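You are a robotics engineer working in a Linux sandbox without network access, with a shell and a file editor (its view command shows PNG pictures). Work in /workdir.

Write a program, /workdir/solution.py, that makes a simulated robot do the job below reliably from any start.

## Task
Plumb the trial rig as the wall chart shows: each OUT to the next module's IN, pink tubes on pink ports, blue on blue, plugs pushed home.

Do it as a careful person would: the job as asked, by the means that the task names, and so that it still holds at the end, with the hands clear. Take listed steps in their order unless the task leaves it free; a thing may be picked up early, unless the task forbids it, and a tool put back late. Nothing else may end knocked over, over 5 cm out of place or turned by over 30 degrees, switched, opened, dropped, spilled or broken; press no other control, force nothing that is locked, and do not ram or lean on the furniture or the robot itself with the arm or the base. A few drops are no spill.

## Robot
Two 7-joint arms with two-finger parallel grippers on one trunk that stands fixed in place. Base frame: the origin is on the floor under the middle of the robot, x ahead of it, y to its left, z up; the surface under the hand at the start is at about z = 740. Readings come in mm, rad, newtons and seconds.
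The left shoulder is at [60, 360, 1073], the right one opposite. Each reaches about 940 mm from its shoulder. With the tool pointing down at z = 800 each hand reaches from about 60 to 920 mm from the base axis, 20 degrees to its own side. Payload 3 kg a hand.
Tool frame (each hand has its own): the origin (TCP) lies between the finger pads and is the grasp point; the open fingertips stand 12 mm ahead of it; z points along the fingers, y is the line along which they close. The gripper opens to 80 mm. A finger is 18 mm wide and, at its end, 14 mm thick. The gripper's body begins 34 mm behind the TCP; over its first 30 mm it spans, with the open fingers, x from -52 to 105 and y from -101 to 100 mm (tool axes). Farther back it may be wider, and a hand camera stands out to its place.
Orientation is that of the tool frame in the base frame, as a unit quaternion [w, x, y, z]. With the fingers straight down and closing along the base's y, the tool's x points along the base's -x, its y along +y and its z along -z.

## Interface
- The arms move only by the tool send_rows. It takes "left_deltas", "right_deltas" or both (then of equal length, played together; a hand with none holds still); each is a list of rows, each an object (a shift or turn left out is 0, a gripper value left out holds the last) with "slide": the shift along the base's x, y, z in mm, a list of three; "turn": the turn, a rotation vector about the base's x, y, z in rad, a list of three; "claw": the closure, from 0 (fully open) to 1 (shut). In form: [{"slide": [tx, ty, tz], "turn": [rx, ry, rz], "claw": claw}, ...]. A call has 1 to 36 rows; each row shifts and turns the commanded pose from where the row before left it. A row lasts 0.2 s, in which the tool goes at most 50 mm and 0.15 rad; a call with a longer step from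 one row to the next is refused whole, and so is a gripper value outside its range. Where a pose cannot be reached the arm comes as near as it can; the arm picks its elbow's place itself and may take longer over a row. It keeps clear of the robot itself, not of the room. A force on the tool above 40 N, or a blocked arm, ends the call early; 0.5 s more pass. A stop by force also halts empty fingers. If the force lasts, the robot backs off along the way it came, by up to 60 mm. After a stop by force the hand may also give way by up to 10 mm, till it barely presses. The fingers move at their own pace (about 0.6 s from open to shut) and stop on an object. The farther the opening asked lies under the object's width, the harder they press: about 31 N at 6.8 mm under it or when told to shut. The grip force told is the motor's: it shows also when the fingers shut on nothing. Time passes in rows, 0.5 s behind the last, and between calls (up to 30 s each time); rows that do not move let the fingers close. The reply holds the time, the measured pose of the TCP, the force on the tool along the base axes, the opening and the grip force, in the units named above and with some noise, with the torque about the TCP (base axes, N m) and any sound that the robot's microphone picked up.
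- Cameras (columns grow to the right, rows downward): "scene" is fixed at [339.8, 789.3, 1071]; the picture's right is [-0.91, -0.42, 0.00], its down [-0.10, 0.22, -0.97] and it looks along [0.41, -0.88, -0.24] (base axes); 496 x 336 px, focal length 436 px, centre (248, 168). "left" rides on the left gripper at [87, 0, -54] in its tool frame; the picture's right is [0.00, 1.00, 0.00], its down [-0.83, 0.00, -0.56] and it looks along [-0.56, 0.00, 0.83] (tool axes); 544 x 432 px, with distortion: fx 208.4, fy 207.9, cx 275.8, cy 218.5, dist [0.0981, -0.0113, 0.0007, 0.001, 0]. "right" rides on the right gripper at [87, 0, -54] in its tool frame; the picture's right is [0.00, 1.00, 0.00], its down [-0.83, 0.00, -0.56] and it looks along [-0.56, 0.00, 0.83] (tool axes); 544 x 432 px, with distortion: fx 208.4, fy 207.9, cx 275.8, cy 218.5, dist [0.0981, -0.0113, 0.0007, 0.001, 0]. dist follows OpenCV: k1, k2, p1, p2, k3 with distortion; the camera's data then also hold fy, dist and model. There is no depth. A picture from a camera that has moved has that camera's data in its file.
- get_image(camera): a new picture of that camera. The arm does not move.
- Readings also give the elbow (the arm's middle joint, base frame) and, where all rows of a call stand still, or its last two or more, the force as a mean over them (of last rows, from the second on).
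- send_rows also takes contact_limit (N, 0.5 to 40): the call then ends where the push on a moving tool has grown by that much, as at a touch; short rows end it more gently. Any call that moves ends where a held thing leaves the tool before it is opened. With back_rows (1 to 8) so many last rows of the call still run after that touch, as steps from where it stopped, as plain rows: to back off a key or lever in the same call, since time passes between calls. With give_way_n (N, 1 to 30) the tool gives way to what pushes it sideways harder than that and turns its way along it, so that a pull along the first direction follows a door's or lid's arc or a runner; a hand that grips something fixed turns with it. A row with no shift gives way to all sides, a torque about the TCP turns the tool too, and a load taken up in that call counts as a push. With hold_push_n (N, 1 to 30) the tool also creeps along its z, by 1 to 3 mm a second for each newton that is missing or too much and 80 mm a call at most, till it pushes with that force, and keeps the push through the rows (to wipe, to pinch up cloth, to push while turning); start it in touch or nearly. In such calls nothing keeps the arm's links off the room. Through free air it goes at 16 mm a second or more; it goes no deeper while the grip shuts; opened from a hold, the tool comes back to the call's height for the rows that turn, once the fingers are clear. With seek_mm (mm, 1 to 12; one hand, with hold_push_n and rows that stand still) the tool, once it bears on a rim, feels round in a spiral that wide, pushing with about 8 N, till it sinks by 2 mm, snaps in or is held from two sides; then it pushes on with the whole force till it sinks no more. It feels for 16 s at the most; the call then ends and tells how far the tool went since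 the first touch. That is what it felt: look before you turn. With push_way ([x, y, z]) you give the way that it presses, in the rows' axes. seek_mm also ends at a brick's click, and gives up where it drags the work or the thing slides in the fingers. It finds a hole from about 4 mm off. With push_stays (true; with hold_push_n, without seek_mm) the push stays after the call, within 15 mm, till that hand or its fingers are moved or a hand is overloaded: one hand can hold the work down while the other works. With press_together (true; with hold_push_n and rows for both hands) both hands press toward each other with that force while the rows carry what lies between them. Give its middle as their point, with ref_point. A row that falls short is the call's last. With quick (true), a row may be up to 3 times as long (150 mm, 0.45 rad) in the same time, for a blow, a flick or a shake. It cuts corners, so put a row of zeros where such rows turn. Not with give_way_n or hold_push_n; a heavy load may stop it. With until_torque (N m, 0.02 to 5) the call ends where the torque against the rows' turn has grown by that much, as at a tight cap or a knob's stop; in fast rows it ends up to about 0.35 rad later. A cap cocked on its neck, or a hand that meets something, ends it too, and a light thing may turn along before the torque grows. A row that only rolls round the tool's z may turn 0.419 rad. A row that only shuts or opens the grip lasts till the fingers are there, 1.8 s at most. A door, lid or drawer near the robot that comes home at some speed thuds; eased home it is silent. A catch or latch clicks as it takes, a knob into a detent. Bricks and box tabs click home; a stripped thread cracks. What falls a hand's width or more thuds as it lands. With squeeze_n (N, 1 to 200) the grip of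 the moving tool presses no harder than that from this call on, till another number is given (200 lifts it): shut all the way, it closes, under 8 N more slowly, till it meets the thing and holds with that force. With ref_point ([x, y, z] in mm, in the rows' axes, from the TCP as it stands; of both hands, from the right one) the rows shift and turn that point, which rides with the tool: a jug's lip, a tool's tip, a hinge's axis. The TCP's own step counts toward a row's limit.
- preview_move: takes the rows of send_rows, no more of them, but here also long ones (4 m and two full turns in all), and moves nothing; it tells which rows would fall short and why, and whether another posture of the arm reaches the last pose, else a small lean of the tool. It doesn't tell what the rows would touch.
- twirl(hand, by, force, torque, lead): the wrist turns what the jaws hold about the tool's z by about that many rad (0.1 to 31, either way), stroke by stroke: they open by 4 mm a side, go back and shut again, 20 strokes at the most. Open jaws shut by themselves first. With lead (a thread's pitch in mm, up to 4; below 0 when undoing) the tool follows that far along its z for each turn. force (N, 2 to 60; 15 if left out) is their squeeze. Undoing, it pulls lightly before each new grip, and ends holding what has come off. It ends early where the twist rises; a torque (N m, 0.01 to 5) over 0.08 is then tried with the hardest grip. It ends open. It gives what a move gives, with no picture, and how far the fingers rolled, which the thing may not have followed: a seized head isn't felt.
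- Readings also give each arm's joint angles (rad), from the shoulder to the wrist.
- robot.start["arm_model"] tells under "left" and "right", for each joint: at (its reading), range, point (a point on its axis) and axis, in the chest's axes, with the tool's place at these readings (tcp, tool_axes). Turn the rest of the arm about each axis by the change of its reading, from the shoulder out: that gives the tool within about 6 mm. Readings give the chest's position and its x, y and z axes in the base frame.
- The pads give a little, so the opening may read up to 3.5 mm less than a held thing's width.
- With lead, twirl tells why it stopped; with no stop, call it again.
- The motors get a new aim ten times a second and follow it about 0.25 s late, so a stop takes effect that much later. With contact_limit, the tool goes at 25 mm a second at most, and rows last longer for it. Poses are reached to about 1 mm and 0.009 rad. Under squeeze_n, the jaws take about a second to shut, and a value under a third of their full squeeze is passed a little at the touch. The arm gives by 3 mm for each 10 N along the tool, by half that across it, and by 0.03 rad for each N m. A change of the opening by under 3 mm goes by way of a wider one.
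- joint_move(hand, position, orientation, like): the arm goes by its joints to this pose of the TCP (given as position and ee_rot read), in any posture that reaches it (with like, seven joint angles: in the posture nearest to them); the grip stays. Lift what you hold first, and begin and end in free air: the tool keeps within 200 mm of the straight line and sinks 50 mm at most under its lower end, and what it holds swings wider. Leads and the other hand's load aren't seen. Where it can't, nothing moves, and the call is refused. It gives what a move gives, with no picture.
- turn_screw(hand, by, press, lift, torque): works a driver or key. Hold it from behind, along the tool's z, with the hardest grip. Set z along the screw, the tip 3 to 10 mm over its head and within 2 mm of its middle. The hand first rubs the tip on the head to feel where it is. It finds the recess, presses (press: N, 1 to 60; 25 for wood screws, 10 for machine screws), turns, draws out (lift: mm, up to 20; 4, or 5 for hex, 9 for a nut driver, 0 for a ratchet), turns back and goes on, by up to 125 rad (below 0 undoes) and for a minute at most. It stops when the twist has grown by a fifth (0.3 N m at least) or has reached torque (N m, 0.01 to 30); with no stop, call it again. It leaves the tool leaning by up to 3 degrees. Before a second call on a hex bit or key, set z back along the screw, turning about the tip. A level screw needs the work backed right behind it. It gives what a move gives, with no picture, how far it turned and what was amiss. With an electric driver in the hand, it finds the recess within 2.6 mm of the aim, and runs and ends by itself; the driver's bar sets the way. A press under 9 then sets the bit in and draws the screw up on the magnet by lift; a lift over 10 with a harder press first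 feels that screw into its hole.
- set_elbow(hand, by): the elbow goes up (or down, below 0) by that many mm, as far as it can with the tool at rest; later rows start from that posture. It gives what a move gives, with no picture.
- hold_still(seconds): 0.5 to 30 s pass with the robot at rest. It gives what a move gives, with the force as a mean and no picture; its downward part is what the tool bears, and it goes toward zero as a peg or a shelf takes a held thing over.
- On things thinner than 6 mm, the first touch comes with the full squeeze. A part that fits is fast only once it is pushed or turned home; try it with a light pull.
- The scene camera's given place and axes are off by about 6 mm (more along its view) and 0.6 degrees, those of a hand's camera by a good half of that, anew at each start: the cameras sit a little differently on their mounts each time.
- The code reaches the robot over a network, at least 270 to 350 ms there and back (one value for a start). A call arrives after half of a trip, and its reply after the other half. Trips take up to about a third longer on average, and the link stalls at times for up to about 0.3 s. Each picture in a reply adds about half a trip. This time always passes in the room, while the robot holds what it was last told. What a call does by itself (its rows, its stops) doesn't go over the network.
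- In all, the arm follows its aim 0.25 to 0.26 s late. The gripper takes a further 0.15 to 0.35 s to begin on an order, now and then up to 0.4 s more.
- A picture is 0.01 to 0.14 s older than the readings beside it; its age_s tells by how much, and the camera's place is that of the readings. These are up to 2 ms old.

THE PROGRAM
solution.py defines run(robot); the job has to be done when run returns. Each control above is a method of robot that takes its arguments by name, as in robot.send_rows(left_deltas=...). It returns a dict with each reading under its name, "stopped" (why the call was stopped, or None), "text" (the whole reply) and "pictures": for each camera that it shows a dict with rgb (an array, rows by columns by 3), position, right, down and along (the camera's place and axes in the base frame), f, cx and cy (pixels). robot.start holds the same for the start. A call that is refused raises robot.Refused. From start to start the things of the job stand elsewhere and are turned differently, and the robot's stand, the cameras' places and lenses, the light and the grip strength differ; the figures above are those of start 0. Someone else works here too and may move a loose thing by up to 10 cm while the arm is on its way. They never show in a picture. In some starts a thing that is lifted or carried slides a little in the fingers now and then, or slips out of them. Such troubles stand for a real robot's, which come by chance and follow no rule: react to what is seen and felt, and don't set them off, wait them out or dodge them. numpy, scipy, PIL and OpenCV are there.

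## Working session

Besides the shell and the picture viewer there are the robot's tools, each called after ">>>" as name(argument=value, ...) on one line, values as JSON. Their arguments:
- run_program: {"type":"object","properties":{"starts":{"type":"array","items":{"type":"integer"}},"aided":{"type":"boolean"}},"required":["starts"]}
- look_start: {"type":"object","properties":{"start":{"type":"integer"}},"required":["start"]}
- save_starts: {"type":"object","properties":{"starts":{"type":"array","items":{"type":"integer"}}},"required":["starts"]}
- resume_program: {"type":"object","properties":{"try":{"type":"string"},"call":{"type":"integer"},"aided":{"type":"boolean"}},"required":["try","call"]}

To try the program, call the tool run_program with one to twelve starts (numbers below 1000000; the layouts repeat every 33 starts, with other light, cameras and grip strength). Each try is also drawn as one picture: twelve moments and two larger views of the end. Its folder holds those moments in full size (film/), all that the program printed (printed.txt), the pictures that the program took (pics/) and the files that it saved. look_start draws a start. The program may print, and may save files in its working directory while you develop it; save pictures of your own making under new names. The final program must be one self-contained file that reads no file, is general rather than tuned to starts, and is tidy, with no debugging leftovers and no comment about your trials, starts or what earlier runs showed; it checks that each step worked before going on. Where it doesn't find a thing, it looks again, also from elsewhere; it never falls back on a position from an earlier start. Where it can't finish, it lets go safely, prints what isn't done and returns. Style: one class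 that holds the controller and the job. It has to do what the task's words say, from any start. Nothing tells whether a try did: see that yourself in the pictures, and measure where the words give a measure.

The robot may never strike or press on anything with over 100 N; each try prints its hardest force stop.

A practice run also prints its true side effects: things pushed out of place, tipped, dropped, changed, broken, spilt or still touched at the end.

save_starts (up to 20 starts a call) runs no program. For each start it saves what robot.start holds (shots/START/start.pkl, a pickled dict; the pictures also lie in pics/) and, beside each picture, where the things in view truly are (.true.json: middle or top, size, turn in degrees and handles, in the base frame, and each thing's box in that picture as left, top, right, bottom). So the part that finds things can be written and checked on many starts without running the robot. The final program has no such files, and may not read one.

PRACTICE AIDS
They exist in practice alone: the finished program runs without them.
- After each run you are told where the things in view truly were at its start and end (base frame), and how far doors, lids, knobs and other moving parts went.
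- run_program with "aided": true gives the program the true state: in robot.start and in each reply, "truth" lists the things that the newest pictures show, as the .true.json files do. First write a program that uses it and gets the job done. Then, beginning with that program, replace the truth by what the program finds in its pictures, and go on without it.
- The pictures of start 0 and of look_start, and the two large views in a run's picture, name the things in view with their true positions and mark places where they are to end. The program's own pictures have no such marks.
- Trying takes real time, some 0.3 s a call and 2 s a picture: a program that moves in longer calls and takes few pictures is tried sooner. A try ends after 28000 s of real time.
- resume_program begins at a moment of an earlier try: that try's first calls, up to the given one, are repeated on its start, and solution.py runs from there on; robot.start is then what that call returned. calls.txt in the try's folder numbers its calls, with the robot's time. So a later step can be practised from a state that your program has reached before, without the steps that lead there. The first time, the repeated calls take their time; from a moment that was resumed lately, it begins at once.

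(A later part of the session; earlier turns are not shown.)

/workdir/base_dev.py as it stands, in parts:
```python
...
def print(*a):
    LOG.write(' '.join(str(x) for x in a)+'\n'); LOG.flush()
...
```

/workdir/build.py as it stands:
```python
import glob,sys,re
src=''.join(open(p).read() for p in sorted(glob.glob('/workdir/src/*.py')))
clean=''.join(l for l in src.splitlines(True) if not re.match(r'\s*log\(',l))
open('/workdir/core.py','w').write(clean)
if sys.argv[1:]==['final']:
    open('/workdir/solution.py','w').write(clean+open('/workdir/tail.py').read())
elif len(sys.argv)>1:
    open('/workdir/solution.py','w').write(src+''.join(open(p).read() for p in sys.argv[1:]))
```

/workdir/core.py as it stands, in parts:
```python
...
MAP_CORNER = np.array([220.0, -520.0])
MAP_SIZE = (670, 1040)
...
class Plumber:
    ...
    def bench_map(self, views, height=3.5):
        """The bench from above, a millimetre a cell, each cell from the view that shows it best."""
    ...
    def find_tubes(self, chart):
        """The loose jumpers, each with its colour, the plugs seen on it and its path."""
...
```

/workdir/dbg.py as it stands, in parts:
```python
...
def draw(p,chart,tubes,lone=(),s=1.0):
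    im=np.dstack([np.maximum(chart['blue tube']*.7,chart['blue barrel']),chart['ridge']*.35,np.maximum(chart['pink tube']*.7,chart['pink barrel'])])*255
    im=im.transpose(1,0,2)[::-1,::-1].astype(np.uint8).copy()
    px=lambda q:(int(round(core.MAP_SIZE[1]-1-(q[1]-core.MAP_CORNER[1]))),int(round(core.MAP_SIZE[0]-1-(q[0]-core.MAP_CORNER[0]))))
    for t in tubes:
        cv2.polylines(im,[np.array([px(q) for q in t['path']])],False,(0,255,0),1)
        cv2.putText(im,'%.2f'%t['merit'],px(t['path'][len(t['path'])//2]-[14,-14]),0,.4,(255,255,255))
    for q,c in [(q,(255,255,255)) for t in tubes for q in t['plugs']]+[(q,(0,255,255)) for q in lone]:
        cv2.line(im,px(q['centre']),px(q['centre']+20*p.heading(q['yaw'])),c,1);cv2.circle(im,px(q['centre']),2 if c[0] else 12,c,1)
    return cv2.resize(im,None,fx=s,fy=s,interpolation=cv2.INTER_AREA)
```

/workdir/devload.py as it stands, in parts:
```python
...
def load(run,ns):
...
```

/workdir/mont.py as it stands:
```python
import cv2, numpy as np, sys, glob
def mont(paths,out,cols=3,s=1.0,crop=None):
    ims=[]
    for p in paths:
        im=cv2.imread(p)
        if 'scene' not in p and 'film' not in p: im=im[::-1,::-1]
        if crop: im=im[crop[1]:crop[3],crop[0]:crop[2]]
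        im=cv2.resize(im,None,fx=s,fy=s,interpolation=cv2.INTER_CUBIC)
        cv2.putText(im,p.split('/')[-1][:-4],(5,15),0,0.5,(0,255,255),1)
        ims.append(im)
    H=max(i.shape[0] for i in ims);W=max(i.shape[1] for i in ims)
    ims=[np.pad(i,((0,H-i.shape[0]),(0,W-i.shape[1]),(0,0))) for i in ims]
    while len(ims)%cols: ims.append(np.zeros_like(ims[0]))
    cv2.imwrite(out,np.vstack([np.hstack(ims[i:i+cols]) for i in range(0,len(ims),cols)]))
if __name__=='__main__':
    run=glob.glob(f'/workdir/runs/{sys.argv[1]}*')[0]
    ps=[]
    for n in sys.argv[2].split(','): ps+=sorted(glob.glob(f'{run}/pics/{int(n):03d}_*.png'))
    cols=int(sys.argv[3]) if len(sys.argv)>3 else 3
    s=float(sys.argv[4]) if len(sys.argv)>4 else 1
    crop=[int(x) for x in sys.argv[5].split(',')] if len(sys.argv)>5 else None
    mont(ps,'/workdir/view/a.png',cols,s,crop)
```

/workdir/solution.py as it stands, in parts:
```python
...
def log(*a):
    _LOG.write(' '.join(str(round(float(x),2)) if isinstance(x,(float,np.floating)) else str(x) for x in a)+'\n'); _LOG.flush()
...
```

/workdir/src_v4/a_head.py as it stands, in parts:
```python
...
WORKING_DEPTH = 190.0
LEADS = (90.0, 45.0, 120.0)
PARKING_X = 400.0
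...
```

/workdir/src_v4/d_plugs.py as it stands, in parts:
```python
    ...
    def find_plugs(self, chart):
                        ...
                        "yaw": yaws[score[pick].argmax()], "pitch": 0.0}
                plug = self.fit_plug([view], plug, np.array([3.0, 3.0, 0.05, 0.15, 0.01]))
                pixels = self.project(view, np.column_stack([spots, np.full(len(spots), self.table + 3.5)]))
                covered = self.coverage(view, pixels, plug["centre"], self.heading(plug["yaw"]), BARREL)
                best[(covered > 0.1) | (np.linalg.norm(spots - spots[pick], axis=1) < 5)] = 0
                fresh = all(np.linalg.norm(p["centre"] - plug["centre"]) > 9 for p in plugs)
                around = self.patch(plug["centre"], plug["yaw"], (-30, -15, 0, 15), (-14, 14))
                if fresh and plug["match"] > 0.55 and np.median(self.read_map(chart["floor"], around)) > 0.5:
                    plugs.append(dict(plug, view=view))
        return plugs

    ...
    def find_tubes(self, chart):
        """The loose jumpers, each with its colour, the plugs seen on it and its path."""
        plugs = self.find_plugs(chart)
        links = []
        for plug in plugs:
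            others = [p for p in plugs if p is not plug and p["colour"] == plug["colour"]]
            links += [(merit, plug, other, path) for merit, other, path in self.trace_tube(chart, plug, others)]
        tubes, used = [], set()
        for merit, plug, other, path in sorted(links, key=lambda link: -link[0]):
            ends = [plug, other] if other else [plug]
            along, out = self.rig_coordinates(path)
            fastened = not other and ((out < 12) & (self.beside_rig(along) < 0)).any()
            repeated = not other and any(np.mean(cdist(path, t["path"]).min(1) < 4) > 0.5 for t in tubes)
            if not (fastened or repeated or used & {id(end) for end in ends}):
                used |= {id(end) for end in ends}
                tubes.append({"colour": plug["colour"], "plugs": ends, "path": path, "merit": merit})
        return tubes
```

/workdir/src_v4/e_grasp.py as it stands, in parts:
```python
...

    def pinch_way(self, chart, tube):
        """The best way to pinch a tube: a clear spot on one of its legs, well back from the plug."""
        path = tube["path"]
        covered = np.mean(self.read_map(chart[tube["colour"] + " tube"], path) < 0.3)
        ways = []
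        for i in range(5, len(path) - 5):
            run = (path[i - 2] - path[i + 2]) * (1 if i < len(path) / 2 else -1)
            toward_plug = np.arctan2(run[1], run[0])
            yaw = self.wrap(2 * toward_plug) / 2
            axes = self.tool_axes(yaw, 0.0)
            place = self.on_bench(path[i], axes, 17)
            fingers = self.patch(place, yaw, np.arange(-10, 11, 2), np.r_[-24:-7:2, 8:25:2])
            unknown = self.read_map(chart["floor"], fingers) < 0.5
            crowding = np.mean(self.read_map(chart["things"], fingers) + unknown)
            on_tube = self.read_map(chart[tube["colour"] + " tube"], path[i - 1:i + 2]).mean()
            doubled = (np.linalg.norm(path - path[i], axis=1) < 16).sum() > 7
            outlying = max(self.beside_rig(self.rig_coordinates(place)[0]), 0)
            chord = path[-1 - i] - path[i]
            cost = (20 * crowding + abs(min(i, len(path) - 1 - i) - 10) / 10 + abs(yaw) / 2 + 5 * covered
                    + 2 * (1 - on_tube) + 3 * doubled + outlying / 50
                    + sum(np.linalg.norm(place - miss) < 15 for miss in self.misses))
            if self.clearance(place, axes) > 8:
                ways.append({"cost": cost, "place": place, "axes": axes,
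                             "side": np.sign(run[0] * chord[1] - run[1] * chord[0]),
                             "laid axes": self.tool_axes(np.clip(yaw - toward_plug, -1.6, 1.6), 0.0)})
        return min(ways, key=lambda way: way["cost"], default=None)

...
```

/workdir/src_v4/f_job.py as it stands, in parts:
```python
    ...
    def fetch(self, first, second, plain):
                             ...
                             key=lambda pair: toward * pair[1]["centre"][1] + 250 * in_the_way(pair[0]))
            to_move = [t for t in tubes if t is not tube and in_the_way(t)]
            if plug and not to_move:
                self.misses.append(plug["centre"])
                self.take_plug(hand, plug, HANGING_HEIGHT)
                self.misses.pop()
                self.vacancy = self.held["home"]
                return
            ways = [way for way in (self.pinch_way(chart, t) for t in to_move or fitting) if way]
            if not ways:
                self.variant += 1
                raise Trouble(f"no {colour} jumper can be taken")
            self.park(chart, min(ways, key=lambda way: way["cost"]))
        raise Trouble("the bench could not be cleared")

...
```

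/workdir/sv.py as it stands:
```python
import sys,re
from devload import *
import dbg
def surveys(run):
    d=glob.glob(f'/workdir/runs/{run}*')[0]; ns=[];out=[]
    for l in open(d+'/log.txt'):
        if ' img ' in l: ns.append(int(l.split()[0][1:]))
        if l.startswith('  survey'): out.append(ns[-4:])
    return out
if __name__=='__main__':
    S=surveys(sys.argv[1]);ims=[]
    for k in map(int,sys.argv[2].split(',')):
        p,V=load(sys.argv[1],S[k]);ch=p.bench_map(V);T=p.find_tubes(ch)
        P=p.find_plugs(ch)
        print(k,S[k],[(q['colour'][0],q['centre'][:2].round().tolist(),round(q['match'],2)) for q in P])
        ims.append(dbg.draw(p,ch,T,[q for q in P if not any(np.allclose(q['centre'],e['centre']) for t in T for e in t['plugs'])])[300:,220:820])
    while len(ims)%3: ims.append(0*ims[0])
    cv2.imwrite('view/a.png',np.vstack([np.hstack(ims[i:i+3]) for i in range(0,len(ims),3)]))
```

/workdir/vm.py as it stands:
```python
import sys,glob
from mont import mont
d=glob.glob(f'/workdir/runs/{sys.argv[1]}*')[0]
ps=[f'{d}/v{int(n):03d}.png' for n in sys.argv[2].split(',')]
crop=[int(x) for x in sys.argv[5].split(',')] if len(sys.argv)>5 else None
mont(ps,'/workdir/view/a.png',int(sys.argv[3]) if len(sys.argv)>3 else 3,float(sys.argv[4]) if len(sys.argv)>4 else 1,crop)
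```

```bash
cd /workdir && for s in 27 60 93; do echo == $s; grep -E "^  park|SIDE|CROSS" runs/023_start$s/log.txt; done; python3 vm.py 023_start60 $(grep SIDE runs/023_start60/log.txt | awk '{print $3}' | paste -sd,) 3 1.0
```

```text
== 27
  park 0.1 [685.9 141.4 752.3] -> [400.   0.] 1.0
  park 0.52 [581.6 178.1 752.3] -> [400. -90.] -1.0
SIDE plain 53
CROSS 0
== 60
  park 0.01 [690.1 142.1 752.1] -> [400.   0.] 1.0
  park 0.36 [593.4 145.5 752.1] -> [400.  90.] 1.0
SIDE plain 53
CROSS 2
  park 0.02 [389.5  64.9 752.1] -> [400. -90.] 1.0
SIDE level 75
SIDE tilted 78
SIDE shaken 81
SIDE swung 84
CROSS 2
  park 0.01 [ 398.3 -116.7  752.1] -> [400.  90.] 1.0
SIDE level 107
SIDE tilted 110
SIDE shaken 113
SIDE swung 116
== 93
  park 0.1 [687.6 142.  753.2] -> [400.   0.] 1.0
  park 0.55 [581.5 180.7 753.2] -> [400.  90.] -1.0
SIDE plain 53
CROSS 0
```

View /workdir/view/a.png

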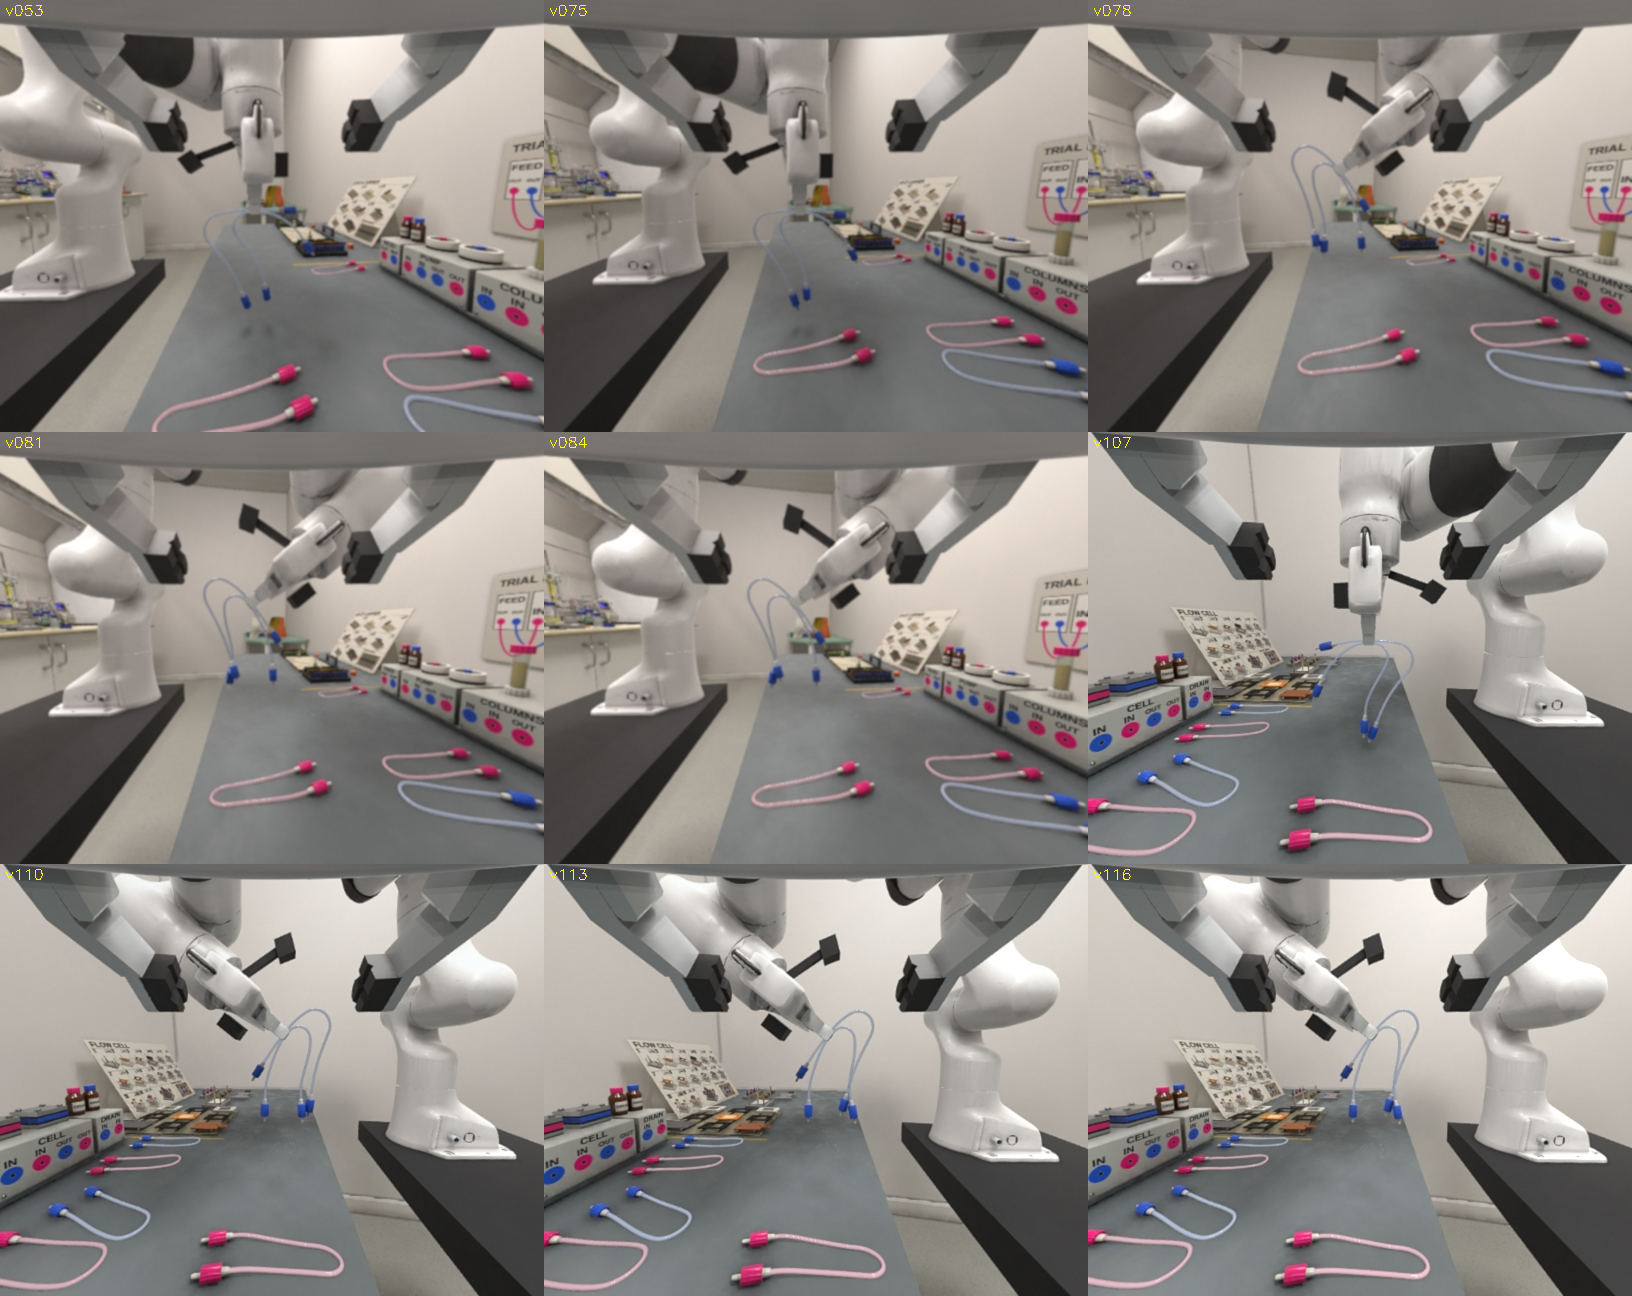

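```bash
cd /workdir && python3 - <<'E'
p='src/e_grasp.py';s=open(p).read()
s=s.replace('''    def pinch_way(self, chart, tube):
        """The best way to pinch a tube: a clear spot on one of its legs, well back from the plug."""
        path = tube["path"]
''','''    def pinch_way(self, chart, tube, tubes):
        """The best way to pinch one of the tubes: a clear spot on one of its legs, well back from the plug."""
        path, strands = tube["path"], np.vstack([t["path"] for t in tubes])
''')
s=s.replace('''doubled = (np.linalg.norm(path - path[i], axis=1) < 16).sum() > 7''','''doubled = (np.linalg.norm(strands - path[i], axis=1) < 16).sum() > 7''')
open(p,'w').write(s)
p='src/f_job.py';s=open(p).read()
s=s.replace("self.pinch_way(chart, t) for t","self.pinch_way(chart, t, tubes) for t")
open(p,'w').write(s)
E
python3 build.py
cat > t12.py <<'E'
from sv import *
ims=[]
for run,k in [('022_start27',1),('022_start27',2),('022_start27',7),('022_start27',8),('022_start27',18),('022_start27',24)]:
    S=surveys(run);p,V=load(run,S[k]);ch=p.bench_map(V);T=p.find_tubes(ch)
    im=dbg.draw(p,ch,T)
    px=lambda q:(int(round(core.MAP_SIZE[1]-1-(q[1]-core.MAP_CORNER[1]))),int(round(core.MAP_SIZE[0]-1-(q[0]-core.MAP_CORNER[0]))))
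    for t in T:
        w=p.pinch_way(ch,t,T)
        if w: cv2.circle(im,px(w['place']),9,(0,255,255),1);cv2.putText(im,'%.1f'%w['cost'],px(w['place']+[0,-10,0]),0,.45,(0,255,255))
    ims.append(im[(100 if k==1 else 300):,220:820][:370])
cv2.imwrite('view/a.png',np.vstack([np.hstack(ims[i:i+3]) for i in range(0,len(ims),3)]))
E
python3 t12.py; for s in 30 21 22; do echo == $s; grep -E "CONNECT|TROUBLE|  other|   plug |ADOPT" runs/022_start$s/log.txt | cut -c1-170 | grep -B4 -A3 TROUBLE; done; python3 st1.py 022
```

```text
== 30
   plug (blue a439 o87 h6 yaw-62 p-0 m0.90)  tilt/roll [-13.1   0. ] gap 22.02
CONNECT 15 13
   plug (pink a587 o270 h6 yaw-17 p-0 m0.89) err [0.2 1.3 0.9] -0 tilt/roll [-13.1  -0. ] gap 18.5
  other ['(pink a482 o22 h6 yaw22 p0 m0.94)']
TROUBLE 15 13 the jumper's other plug lies badly
  other ['(pink a487 o16 h6 yaw17 p0 m0.94)']
TROUBLE 15 13 the jumper's other plug lies badly
  other []
  other ['(pink a504 o16 h6 yaw11 p0 m0.93)']
TROUBLE 15 13 the jumper's other plug lies badly
  other []
  other ['(pink a504 o16 h6 yaw11 p0 m0.93)']
TROUBLE 15 13 the jumper's other plug lies badly
  other ['(pink a467 o66 h6 yaw45 p0 m0.93)']
   plug (pink a468 o67 h6 yaw44 p-0 m0.92) err [-1.5  0.9  0.9] -0 tilt/roll [-13.   -5.1] gap 21.14
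CONNECT 14 12
== 21
CONNECT 8 11
   plug (pink a225 o295 h6 yaw-5 p-0 m0.90) err [ 0.4 -0.4  0.5] 0 tilt/roll [-13.1   0. ] gap 18.5
  other ['(pink a401 o75 h6 yaw-57 p0 m0.96)']
   plug (pink a401 o75 h6 yaw-56 p0 m0.92) err [0.  0.1 0.5] 1 tilt/roll [-13.    5.1] gap 22.9
TROUBLE 8 11 the jumper slipped in the fingers
  other ['(pink a406 o76 h6 yaw-58 p0 m0.96)']
   plug (pink a406 o76 h6 yaw-58 p-0 m0.93) err [0.5 0.4 0.6] 0 tilt/roll [-13.    5.1] gap 22.9
== 22
  other ['(blue a413 o85 h6 yaw62 p0 m0.96)']
   plug (blue a413 o85 h6 yaw62 p-0 m0.89)  tilt/roll [-13.   -5.1] gap 22.02
CONNECT 8 11
   plug (pink a61 o246 h6 yaw-12 p-0 m0.89) err [-0.8 -0.1  0.6] -0 tilt/roll [-13.1   0. ] gap 18.5
TROUBLE 8 11 the plug is not where it was seen
   plug (pink a61 o246 h6 yaw-12 p-0 m0.89) err [-1.  -0.1  0.6] -0 tilt/roll [-13.1  -0. ] gap 18.5
  other ['(pink a399 o71 h6 yaw-57 p0 m0.96)']
   plug (pink a399 o71 h6 yaw-55 p0 m0.87) err [0.3 0.6 0.6] 2 tilt/roll [-13.    5.1] gap 24.66
0 106/79/-58 113/102/-71 111/84/-66 111/66/-61 107/83/-60 113/101/-70 107/83/-60 107/88/-62 105/79/-58 107/85/-62 108/82/-60 111/94/-67
1 107/75/-56 109/77/-57 108/75/-56 108/87/-62 109/81/-59 93/95/-55 108/85/-61 110/85/-61 107/76/-57 109/87/-62 107/81/-59 90/83/-49
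4 105/79/-57 112/101/-70 106/77/-56 108/85/-60 103/72/-54 107/80/-59 102/72/-54 105/71/-58 105/77/-57 107/81/-59 109/86/-61 108/88/-62
5 110/87/-62 105/74/-55 107/72/-55 106/73/-55 108/82/-59 109/89/-63 110/86/-62 108/80/-58 107/75/-56 107/78/-58 108/80/-58 107/80/-59
8 106/80/-57 109/87/-61 106/80/-56 105/75/-56 103/71/-55 105/77/-57 105/78/-56 106/79/-56 106/79/-57 107/70/-56 104/71/-53
9 106/79/-58 106/81/-58 106/81/-59 105/81/-59 109/87/-62 110/65/-57 107/81/-58 107/81/-59 106/78/-58 108/87/-62 106/77/-56 104/72/-54
14 -107/79/58 -110/83/61 -107/79/58 -111/91/65 -109/85/62 -111/95/67 -107/79/59 -111/89/64 -111/87/63 -108/79/59 -109/82/60
15 -101/89/60 -109/88/63 -98/86/60 -102/90/60 -109/88/63 -108/83/60 -111/93/65 -48/86/40 -108/83/60 -89/67/44 -109/88/63 -109/88/63
```

View /workdir/view/a.png

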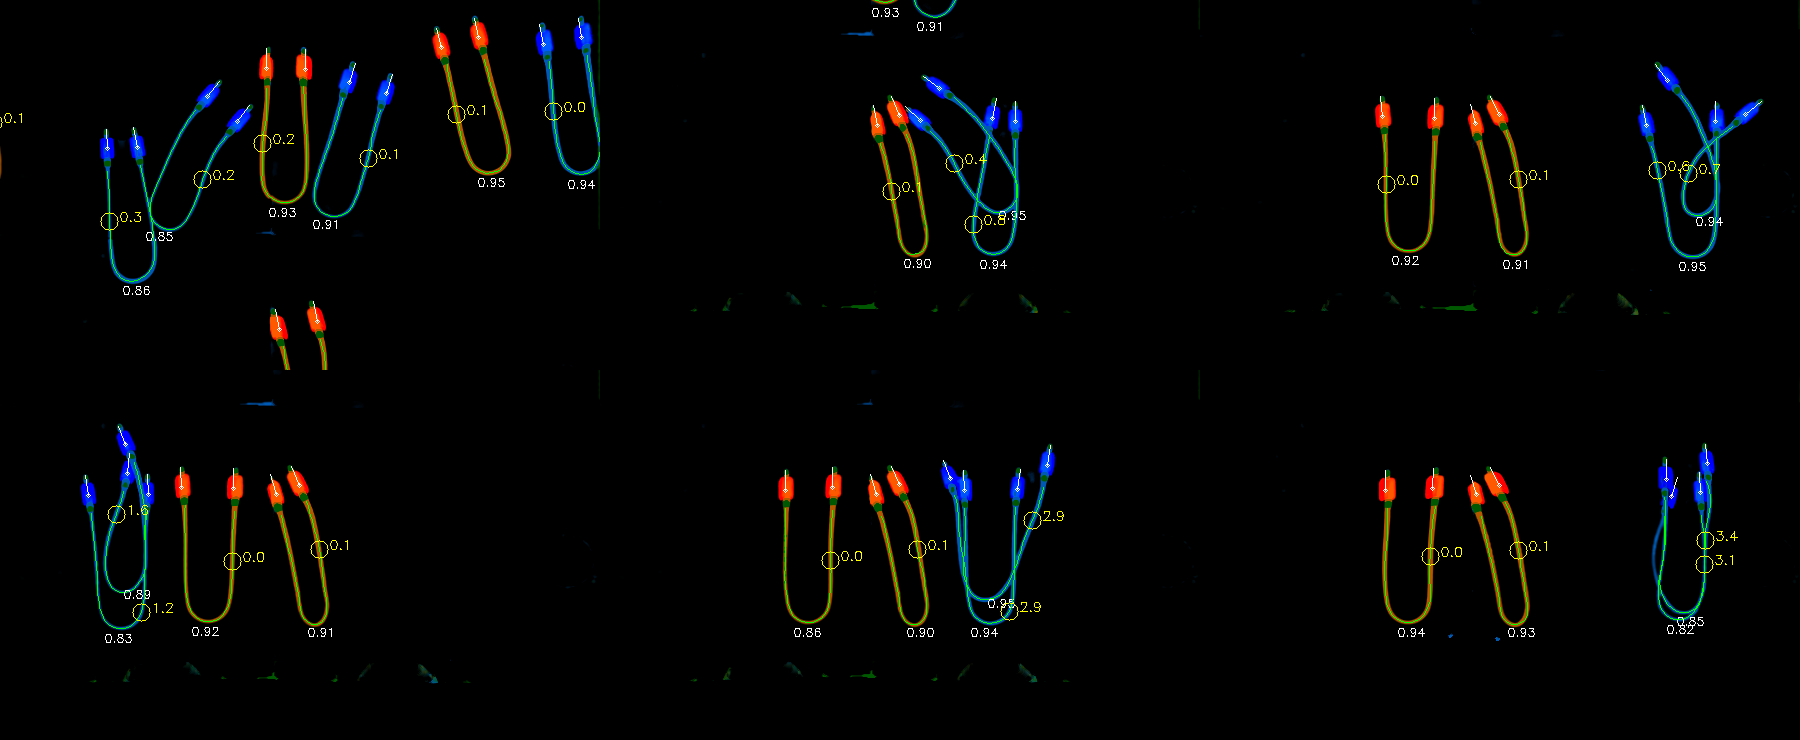

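```bash
cd /workdir && sed -i 's/+ 3 \* doubled/+ 5 * doubled/' src/e_grasp.py && sed -i 's/LEADS = (90.0, 45.0, 120.0)/LEADS = (90.0, 120.0, 45.0)/' src/a_head.py; for s in 21 8 27; do echo == $s; grep -n -B6 -A3 -iE "force|blocked" runs/022_start$s/log.txt | grep -v "^--" | cut -c1-200 | head -44; done; grep -B8 -A2 TROUBLE runs/022_start22/log.txt | cut -c1-200
```

```text
== 21
27-  park 0.18 [613.  150.5 752.3] -> [400.   0.] -1.0
28-  #24 t46 r [429.7, -499.0, 1021.5] F[-0.1, -0.6, -0.1] g80.1
29-  #25 t49 l [613.5, 148.3, 792.0] F[-1.2, -0.4, -0.2] g17.2
30-  #26 img left
31-   ridge 2.97 0.0
32-  #27 t52 l [612.2, 152.0, 766.8] F[0.0, -0.1, -0.6] g17.2
33:  #28 t54 l [612.9, 149.3, 752.2] F[-0.2, 0.0, -0.6] g17.2 stopped in row 9 (left hand): the force on the tool changed by as much as was asked; the c
34-   touch [-0.1 -1.2 -0.1] True
35-  #29 t56 l [612.9, 149.2, 752.2] F[-0.2, -0.7, -0.4] g17.2
36-   eased [-0.1 -1.3 -0.1]
53-  park 0.34 [517.5  95.  752.3] -> [400. -90.] -1.0
54-  #44 t90 r [429.5, -500.7, 1019.4] F[-0.7, 0.4, -1.0] g80.1
55-  #45 t92 l [517.9, 95.0, 792.6] F[-0.5, 0.2, -0.1] g16.8
56-  #46 img left
57-   ridge 2.77 0.5
58-  #47 t95 l [517.6, 95.2, 766.4] F[-0.8, 0.0, 0.3] g16.8
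59:  #48 t98 l [517.5, 94.7, 752.5] F[-0.4, 0.3, -0.1] g16.8 stopped in row 9 (left hand): the force on the tool changed by as much as was asked; the c
60-   touch [ 0.  -0.3  0.2] True
61-  #49 t99 l [517.5, 94.6, 752.5] F[0.8, -0.7, -0.1] g16.8
62-   eased [ 0.  -0.4  0.2]
79-  park 2.43 [643.2 265.4 752.3] -> [400. 100.] 1.0
80-  #64 t133 r [430.5, -500.3, 1021.8] F[-0.2, -1.3, -0.1] g80.1
81-  #65 t137 l [643.0, 264.9, 794.1] F[-0.2, 0.6, 0.0] g17.4
82-  #66 img left
83-   ridge 2.48 1.0
84-  #67 t139 l [642.9, 265.1, 765.9] F[-1.0, 0.7, 0.4] g17.4
85:  #68 t142 l [643.4, 265.9, 752.3] F[0.4, 0.0, -0.3] g17.4 stopped in row 9 (left hand): the force on the tool changed by as much as was asked; the c
86-   touch [ 0.2  0.5 -0. ] True
87-  #69 t143 l [643.5, 265.8, 752.3] F[0.8, -0.5, 0.5] g17.4
88-   eased [ 0.3  0.4 -0. ]
104-  survey [('b', 2, 0, 515, 189), ('p', 2, 0, 403, 173), ('b', 2, 0, 303, 222), ('p', 2, 0, 241, 377), ('p', 2, 0, 247, 189), ('b', 2, 0, 191, 178), ('p', 2, 0, 47, 377), ('b', 2, 0, 147, 371)]
105-  #84 t178 r [429.6, -498.2, 1020.3] F[-0.6, 0.2, -0.2] g80.1
106-  #85 t180 l [449.4, 121.9, 795.0] F[0.1, 0.6, -0.7] g18.4
107-  #86 img left
108-   plug (pink a38 o290 h6 yaw-16 p-0 m0.89) err [0.5 0.3 0.5] -1 tilt/roll [-13.1   0. ] gap 18.5
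109-  #87 t183 l [450.5, 121.5, 767.6] F[0.4, -0.4, 0.0] g18.4
110:  #88 t186 l [448.9, 120.7, 754.1] F[-0.5, 0.1, 0.2] g18.4 stopped in row 9 (left hand): the force on the tool changed by as much as was asked; the c
111-   touch [-1.2 -0.6  0. ] True
112-  #89 t187 l [449.0, 120.6, 754.1] F[-1.0, 0.1, -0.1] g18.4
113-   eased [-1.1 -0.7  0. ]
129-  #102 img left
130-  other ['(pink a110 o66 h6 yaw-60 p-0 m0.94)', '(pink a261 o107 h6 yaw-13 p-0 m0.79)']
131-  #103 t220 l [681.5, 77.2, 797.9] F[-0.4, -0.6, 0.5] g26.9
132-  #104 img left
== 8
27-  park 0.15 [638.  318.5 752.5] -> [400.   0.] -1.0
28-  #24 t50 r [430.5, -501.1, 1022.3] F[0.6, 0.3, -0.3] g79.6
29-  #25 t53 l [638.9, 318.0, 793.9] F[-0.4, -0.4, -0.2] g17.5
30-  #26 img left
31-   ridge 2.86 0.5
32-  #27 t56 l [637.9, 317.9, 766.1] F[-0.8, 1.1, 0.5] g17.5
33:  #28 t59 l [637.9, 318.9, 752.4] F[0.1, -0.1, 0.7] g17.5 stopped in row 9 (left hand): the force on the tool changed by as much as was asked; the c
34-   touch [-0.1  0.4 -0.1] True
35-  #29 t60 l [637.0, 319.7, 752.3] F[-0.1, -0.5, 0.8] g17.5
36-   eased [-1.   1.2 -0.2]
53-  park 0.49 [521.5 184.5 752.5] -> [400. 100.] 1.0
54-  #44 t98 r [429.9, -499.2, 1017.1] F[0.4, 0.1, -0.4] g79.6
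55-  #45 t100 l [523.5, 186.7, 795.2] F[-0.2, -0.5, -0.2] g17.1
56-  #46 img left
57-   ridge 2.76 0.5
58-  #47 t103 l [520.5, 183.5, 764.6] F[-0.2, -0.6, -0.2] g17.1
59:  #48 t106 l [520.3, 184.3, 752.4] F[-0.8, -0.6, -0.9] g17.1 stopped in row 8 (left hand): the force on the tool changed by as much as was asked; the c
60-   touch [-1.2 -0.2 -0.1] True
61-  #49 t106 l [520.3, 184.3, 752.4] F[0.3, -0.1, 0.6] g17.1
62-   eased [-1.2 -0.2 -0.1]
103-  #82 img left
104-  other ['(pink a110 o94 h6 yaw-67 p0 m0.94)']
105-  #83 t184 l [673.8, 246.0, 795.0] F[0.4, 0.3, 0.3] g20.0
106-  #84 img left
107-   plug (pink a111 o94 h6 yaw-67 p-0 m0.89) err [0.  0.2 0.7] -0 tilt/roll [-13.    2.9] gap 19.38
108-  #85 t187 l [668.9, 242.5, 769.5] F[0.3, -0.6, 0.9] g20.0
109:  #86 t190 l [668.4, 243.4, 755.1] F[0.4, -0.6, 1.3] g20.0 stopped in row 9 (left hand): the force on the tool changed by as much as was asked; the c
110-   touch [-1.6  0.5 -0.2] True
111-  #87 t191 l [668.4, 243.4, 755.1] F[0.0, 0.5, 0.4] g20.0
112-   eased [-1.6  0.5 -0.2]
135-  park 0.96 [ 594.8 -276.4  752.5] -> [400. 190.] -1.0
136-  #105 t229 l [430.6, 501.0, 1019.7] F[0.1, 0.0, 0.1] g79.7
137-  #106 t232 r [595.3, -275.6, 794.6] F[1.0, 0.4, -0.1] g17.2
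138-  #107 img right
139-   ridge 2.53 0.0
140-  #108 t235 r [594.3, -276.9, 765.3] F[-0.5, 0.6, -0.1] g17.2
141:  #109 t238 r [594.2, -276.2, 752.3] F[-0.2, 0.1, 0.6] g17.3 stops so far: 1, the hardest at 40 N stopped in row 9 (right hand): the force on the tool passed its limit at 40 N (the reading
142-   touch [-0.6  0.2 -0.2] True
143-  #110 t239 r [594.3, -276.3, 752.3] F[-0.2, -0.5, 0.7] g17.4 stops so far: 1, the hardest at 40 N
144-   eased [-0.5  0.1 -0.2]
160-  survey [('p', 2, 0, 355, 371), ('b', 2, 0, 257, 353), ('p', 2, 0, 489, 209), ('b', 2, 0, 398, 135), ('b', 2, 0, 296, 157), ('b', 2, 1, 163, 365), ('p', 2, 0, 352, 196)]
161-  #125 t276 r [430.8, -500.1, 1020.6] F[-0.1, -0.8, 0.5] g80.0 stops so far: 1, the hardest at 40 N
162-  #126 t279 l [459.4, 233.9, 793.5] F[-0.4, -0.4, 0.3] g18.7 stops so far: 1, the hardest at 40 N
163-  #127 img left
== 27
53-  park 0.11 [575.4 149.  752.4] -> [400. -90.] 1.0
54-  #44 t94 r [429.3, -500.1, 1020.3] F[0.0, 0.0, 0.3] g80.2
55-  #45 t97 l [574.8, 149.8, 791.7] F[0.4, -0.5, 0.5] g17.3
56-  #46 img left
57-   ridge 2.92 0.5
58-  #47 t100 l [575.2, 148.1, 767.2] F[0.8, 0.4, -0.1] g17.3
59:  #48 t102 l [575.6, 149.0, 752.3] F[-0.3, 0.1, 0.3] g17.3 stopped in row 9 (left hand): the force on the tool changed by as much as was asked; the c
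60-   touch [ 0.2  0.  -0.1] True
61-  #49 t103 l [575.7, 149.0, 752.3] F[0.0, 1.0, 0.0] g17.3
62-   eased [ 0.3  0.  -0.1]
79-  park 0.11 [666.1 304.9 752.4] -> [400.  90.] 1.0
80-  #64 t140 r [429.1, -500.4, 1020.6] F[0.5, -0.6, -0.1] g80.2
81-  #65 t143 l [666.7, 304.5, 792.3] F[0.6, -0.2, 0.5] g17.7
82-  #66 img left
83-   ridge 2.9 1.0
84-  #67 t146 l [666.1, 305.3, 766.4] F[-0.2, -0.7, 0.3] g17.7
85:  #68 t148 l [665.8, 305.5, 752.5] F[1.3, 0.2, 0.0] g17.7 stopped in row 9 (left hand): the force on the tool changed by as much as was asked; the c
86-   touch [-0.3  0.6  0.1] True
87-  #69 t149 l [665.8, 305.5, 752.5] F[0.6, -0.3, 0.7] g17.7
88-   eased [-0.3  0.6  0.1]
104-  survey [('p', 2, 0, 487, 125), ('b', 2, 0, 403, 404), ('b', 2, 0, 387, 367), ('b', 2, 0, 583, 125), ('p', 2, 0, 292, 153), ('b', 2, 0, 351, 168), ('p', 2, 0, 313, 402), ('p', 2, 0, 217, 401)]
105-  #84 t187 r [429.9, -500.1, 1020.2] F[0.0, -0.4, 0.4] g80.2
106-  #85 t189 l [466.1, 106.6, 794.0] F[0.1, -1.0, -0.2] g18.3
107-  #86 img left
108-   plug (pink a200 o320 h6 yaw-2 p-0 m0.91) err [-0.4  0.2  0.6] -1 tilt/roll [-13.1   0. ] gap 18.5
109-  #87 t192 l [466.9, 106.2, 768.6] F[0.6, -0.5, -0.4] g18.3
110:  #88 t194 l [465.8, 105.8, 754.1] F[0.2, 0.4, -0.1] g18.3 stopped in row 9 (left hand): the force on the tool changed by as much as was asked; the c
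111-   touch [-0.3 -0.6  0. ] True
112-  #89 t195 l [465.8, 105.8, 754.1] F[-0.5, 0.3, -0.1] g18.3
113-   eased [-0.3 -0.6  0. ]
185-  #143 img left
186-  other ['(blue a143 o86 h6 yaw-62 p0 m0.96)']
187-  #144 t314 l [702.5, 168.3, 796.0] F[0.9, -1.1, 0.1] g21.2
188-  #145 img left
189-   plug (blue a143 o85 h6 yaw-61 p-0 m0.91)  tilt/roll [-13.    5.1] gap 21.14
190-  #146 t316 l [703.2, 168.1, 769.8] F[-0.1, 0.4, -1.0] g21.2
191:  #147 t319 l [703.0, 169.5, 756.3] F[0.6, 0.2, -0.4] g21.2 stopped in row 9 (left hand): the force on the tool changed by as much as was asked; the c
192-   touch [0.3 0.9 0.2] True
193-  #148 t320 l [703.1, 169.4, 756.3] F[-0.6, 0.5, 0.0] g21.2
194-   eased [0.4 0.8 0.2]
217-  park 0.03 [650.9  -6.3 752.4] -> [400.  90.] 1.0
218-  #166 t359 l [429.6, 500.7, 1020.5] F[-0.1, -0.2, -1.0] g80.0
219-  #167 t362 r [652.0, -5.0, 791.8] F[-0.5, 0.1, 0.1] g16.5
220-  #168 img right
  #410 img right
  #411 t866 l [398.1, 71.6, 949.9] F[-0.3, 0.7, -1.0] g80.0
  #412 t868 r [433.4, -257.0, 950.6] F[-0.8, -0.4, 0.1] g79.6
  survey [('p', 2, 0, 68, 327)]
  #413 t874 l [428.7, 500.6, 1021.3] F[-0.2, -0.3, -0.5] g80.0
  #414 t878 r [490.4, 134.0, 794.3] F[0.7, -0.5, 0.1] g18.5
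  #415 img right
   plug (pink a61 o246 h6 yaw-12 p-0 m0.89) err [-0.8 -0.1  0.6] -0 tilt/roll [-13.1   0. ] gap 18.5
TROUBLE 8 11 the plug is not where it was seen
  #416 t880 r [490.3, 133.8, 793.9] F[-0.4, 0.2, 0.1] g18.5
  #417 t882 r [490.1, 133.4, 890.4] F[-0.2, -0.2, 0.3] g18.5
```

```bash
cd /workdir && grep -n '"view"\|view=view\|"merit"' src/*.py; python3 - <<'E'
p='src/d_plugs.py';s=open(p).read()
s=s.replace("plugs.append(dict(plug, view=view))","plugs.append(plug)")
s=s.replace(', "path": path, "merit": merit})',', "path": path})')
s=s.replace("for merit, plug, other, path in sorted(links","for _, plug, other, path in sorted(links")
open(p,'w').write(s)
s=open('dbg.py').read()
s=s.replace("""        cv2.putText(im,'%.2f'%t['merit'],px(t['path'][len(t['path'])//2]-[14,-14]),0,.4,(255,255,255))\n""","")
open('dbg.py','w').write(s)
E
python3 build.py final; awk 'length>120' solution.py; wc -l solution.py; python3 - <<'E'
import ast,re
s=open('/workdir/solution.py').read();t=ast.parse(s)
names=[n.targets[0].id for n in t.body if isinstance(n,ast.Assign)]
meth=[f.name for c in t.body if isinstance(c,ast.ClassDef) for f in c.body if isinstance(f,ast.FunctionDef)]
for n in names+meth+['suppress','product','ndimage','least_squares','cdist','Rotation']:
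    if len(re.findall(r'\b'+n+r'\b',s))<2: print('unused',n)
print([l for l in s.splitlines() if 'log(' in l or 'truth' in l or 'open(' in l])
print([l.strip() for l in s.splitlines() if '#' in l and '-----' not in l])
E
python3 t12.py && echo ok
```

```text
src/d_plugs.py:122:                    plugs.append(dict(plug, view=view))
src/d_plugs.py:195:                tubes.append({"colour": plug["colour"], "plugs": ends, "path": path, "merit": merit})
1034 solution.py
unused __init__
[]
['# The rig (mm): its ports stand in one row on the upright front face.', "# A jumper (mm): outlines are (place along the plug from the barrel's middle, radius).", '# The stretch of bench that is mapped (mm, base frame).', '# The hand (mm, tool axes).', '# Ways of working (mm, rad, s).', 'self.plugged = {}  # port -> how far out from the face the middle of its plug stands', "self.vacancy = None  # the hand's pose where it took the last jumper from the bench", 'self.misses = []  # places where a grip has failed']
ok
```

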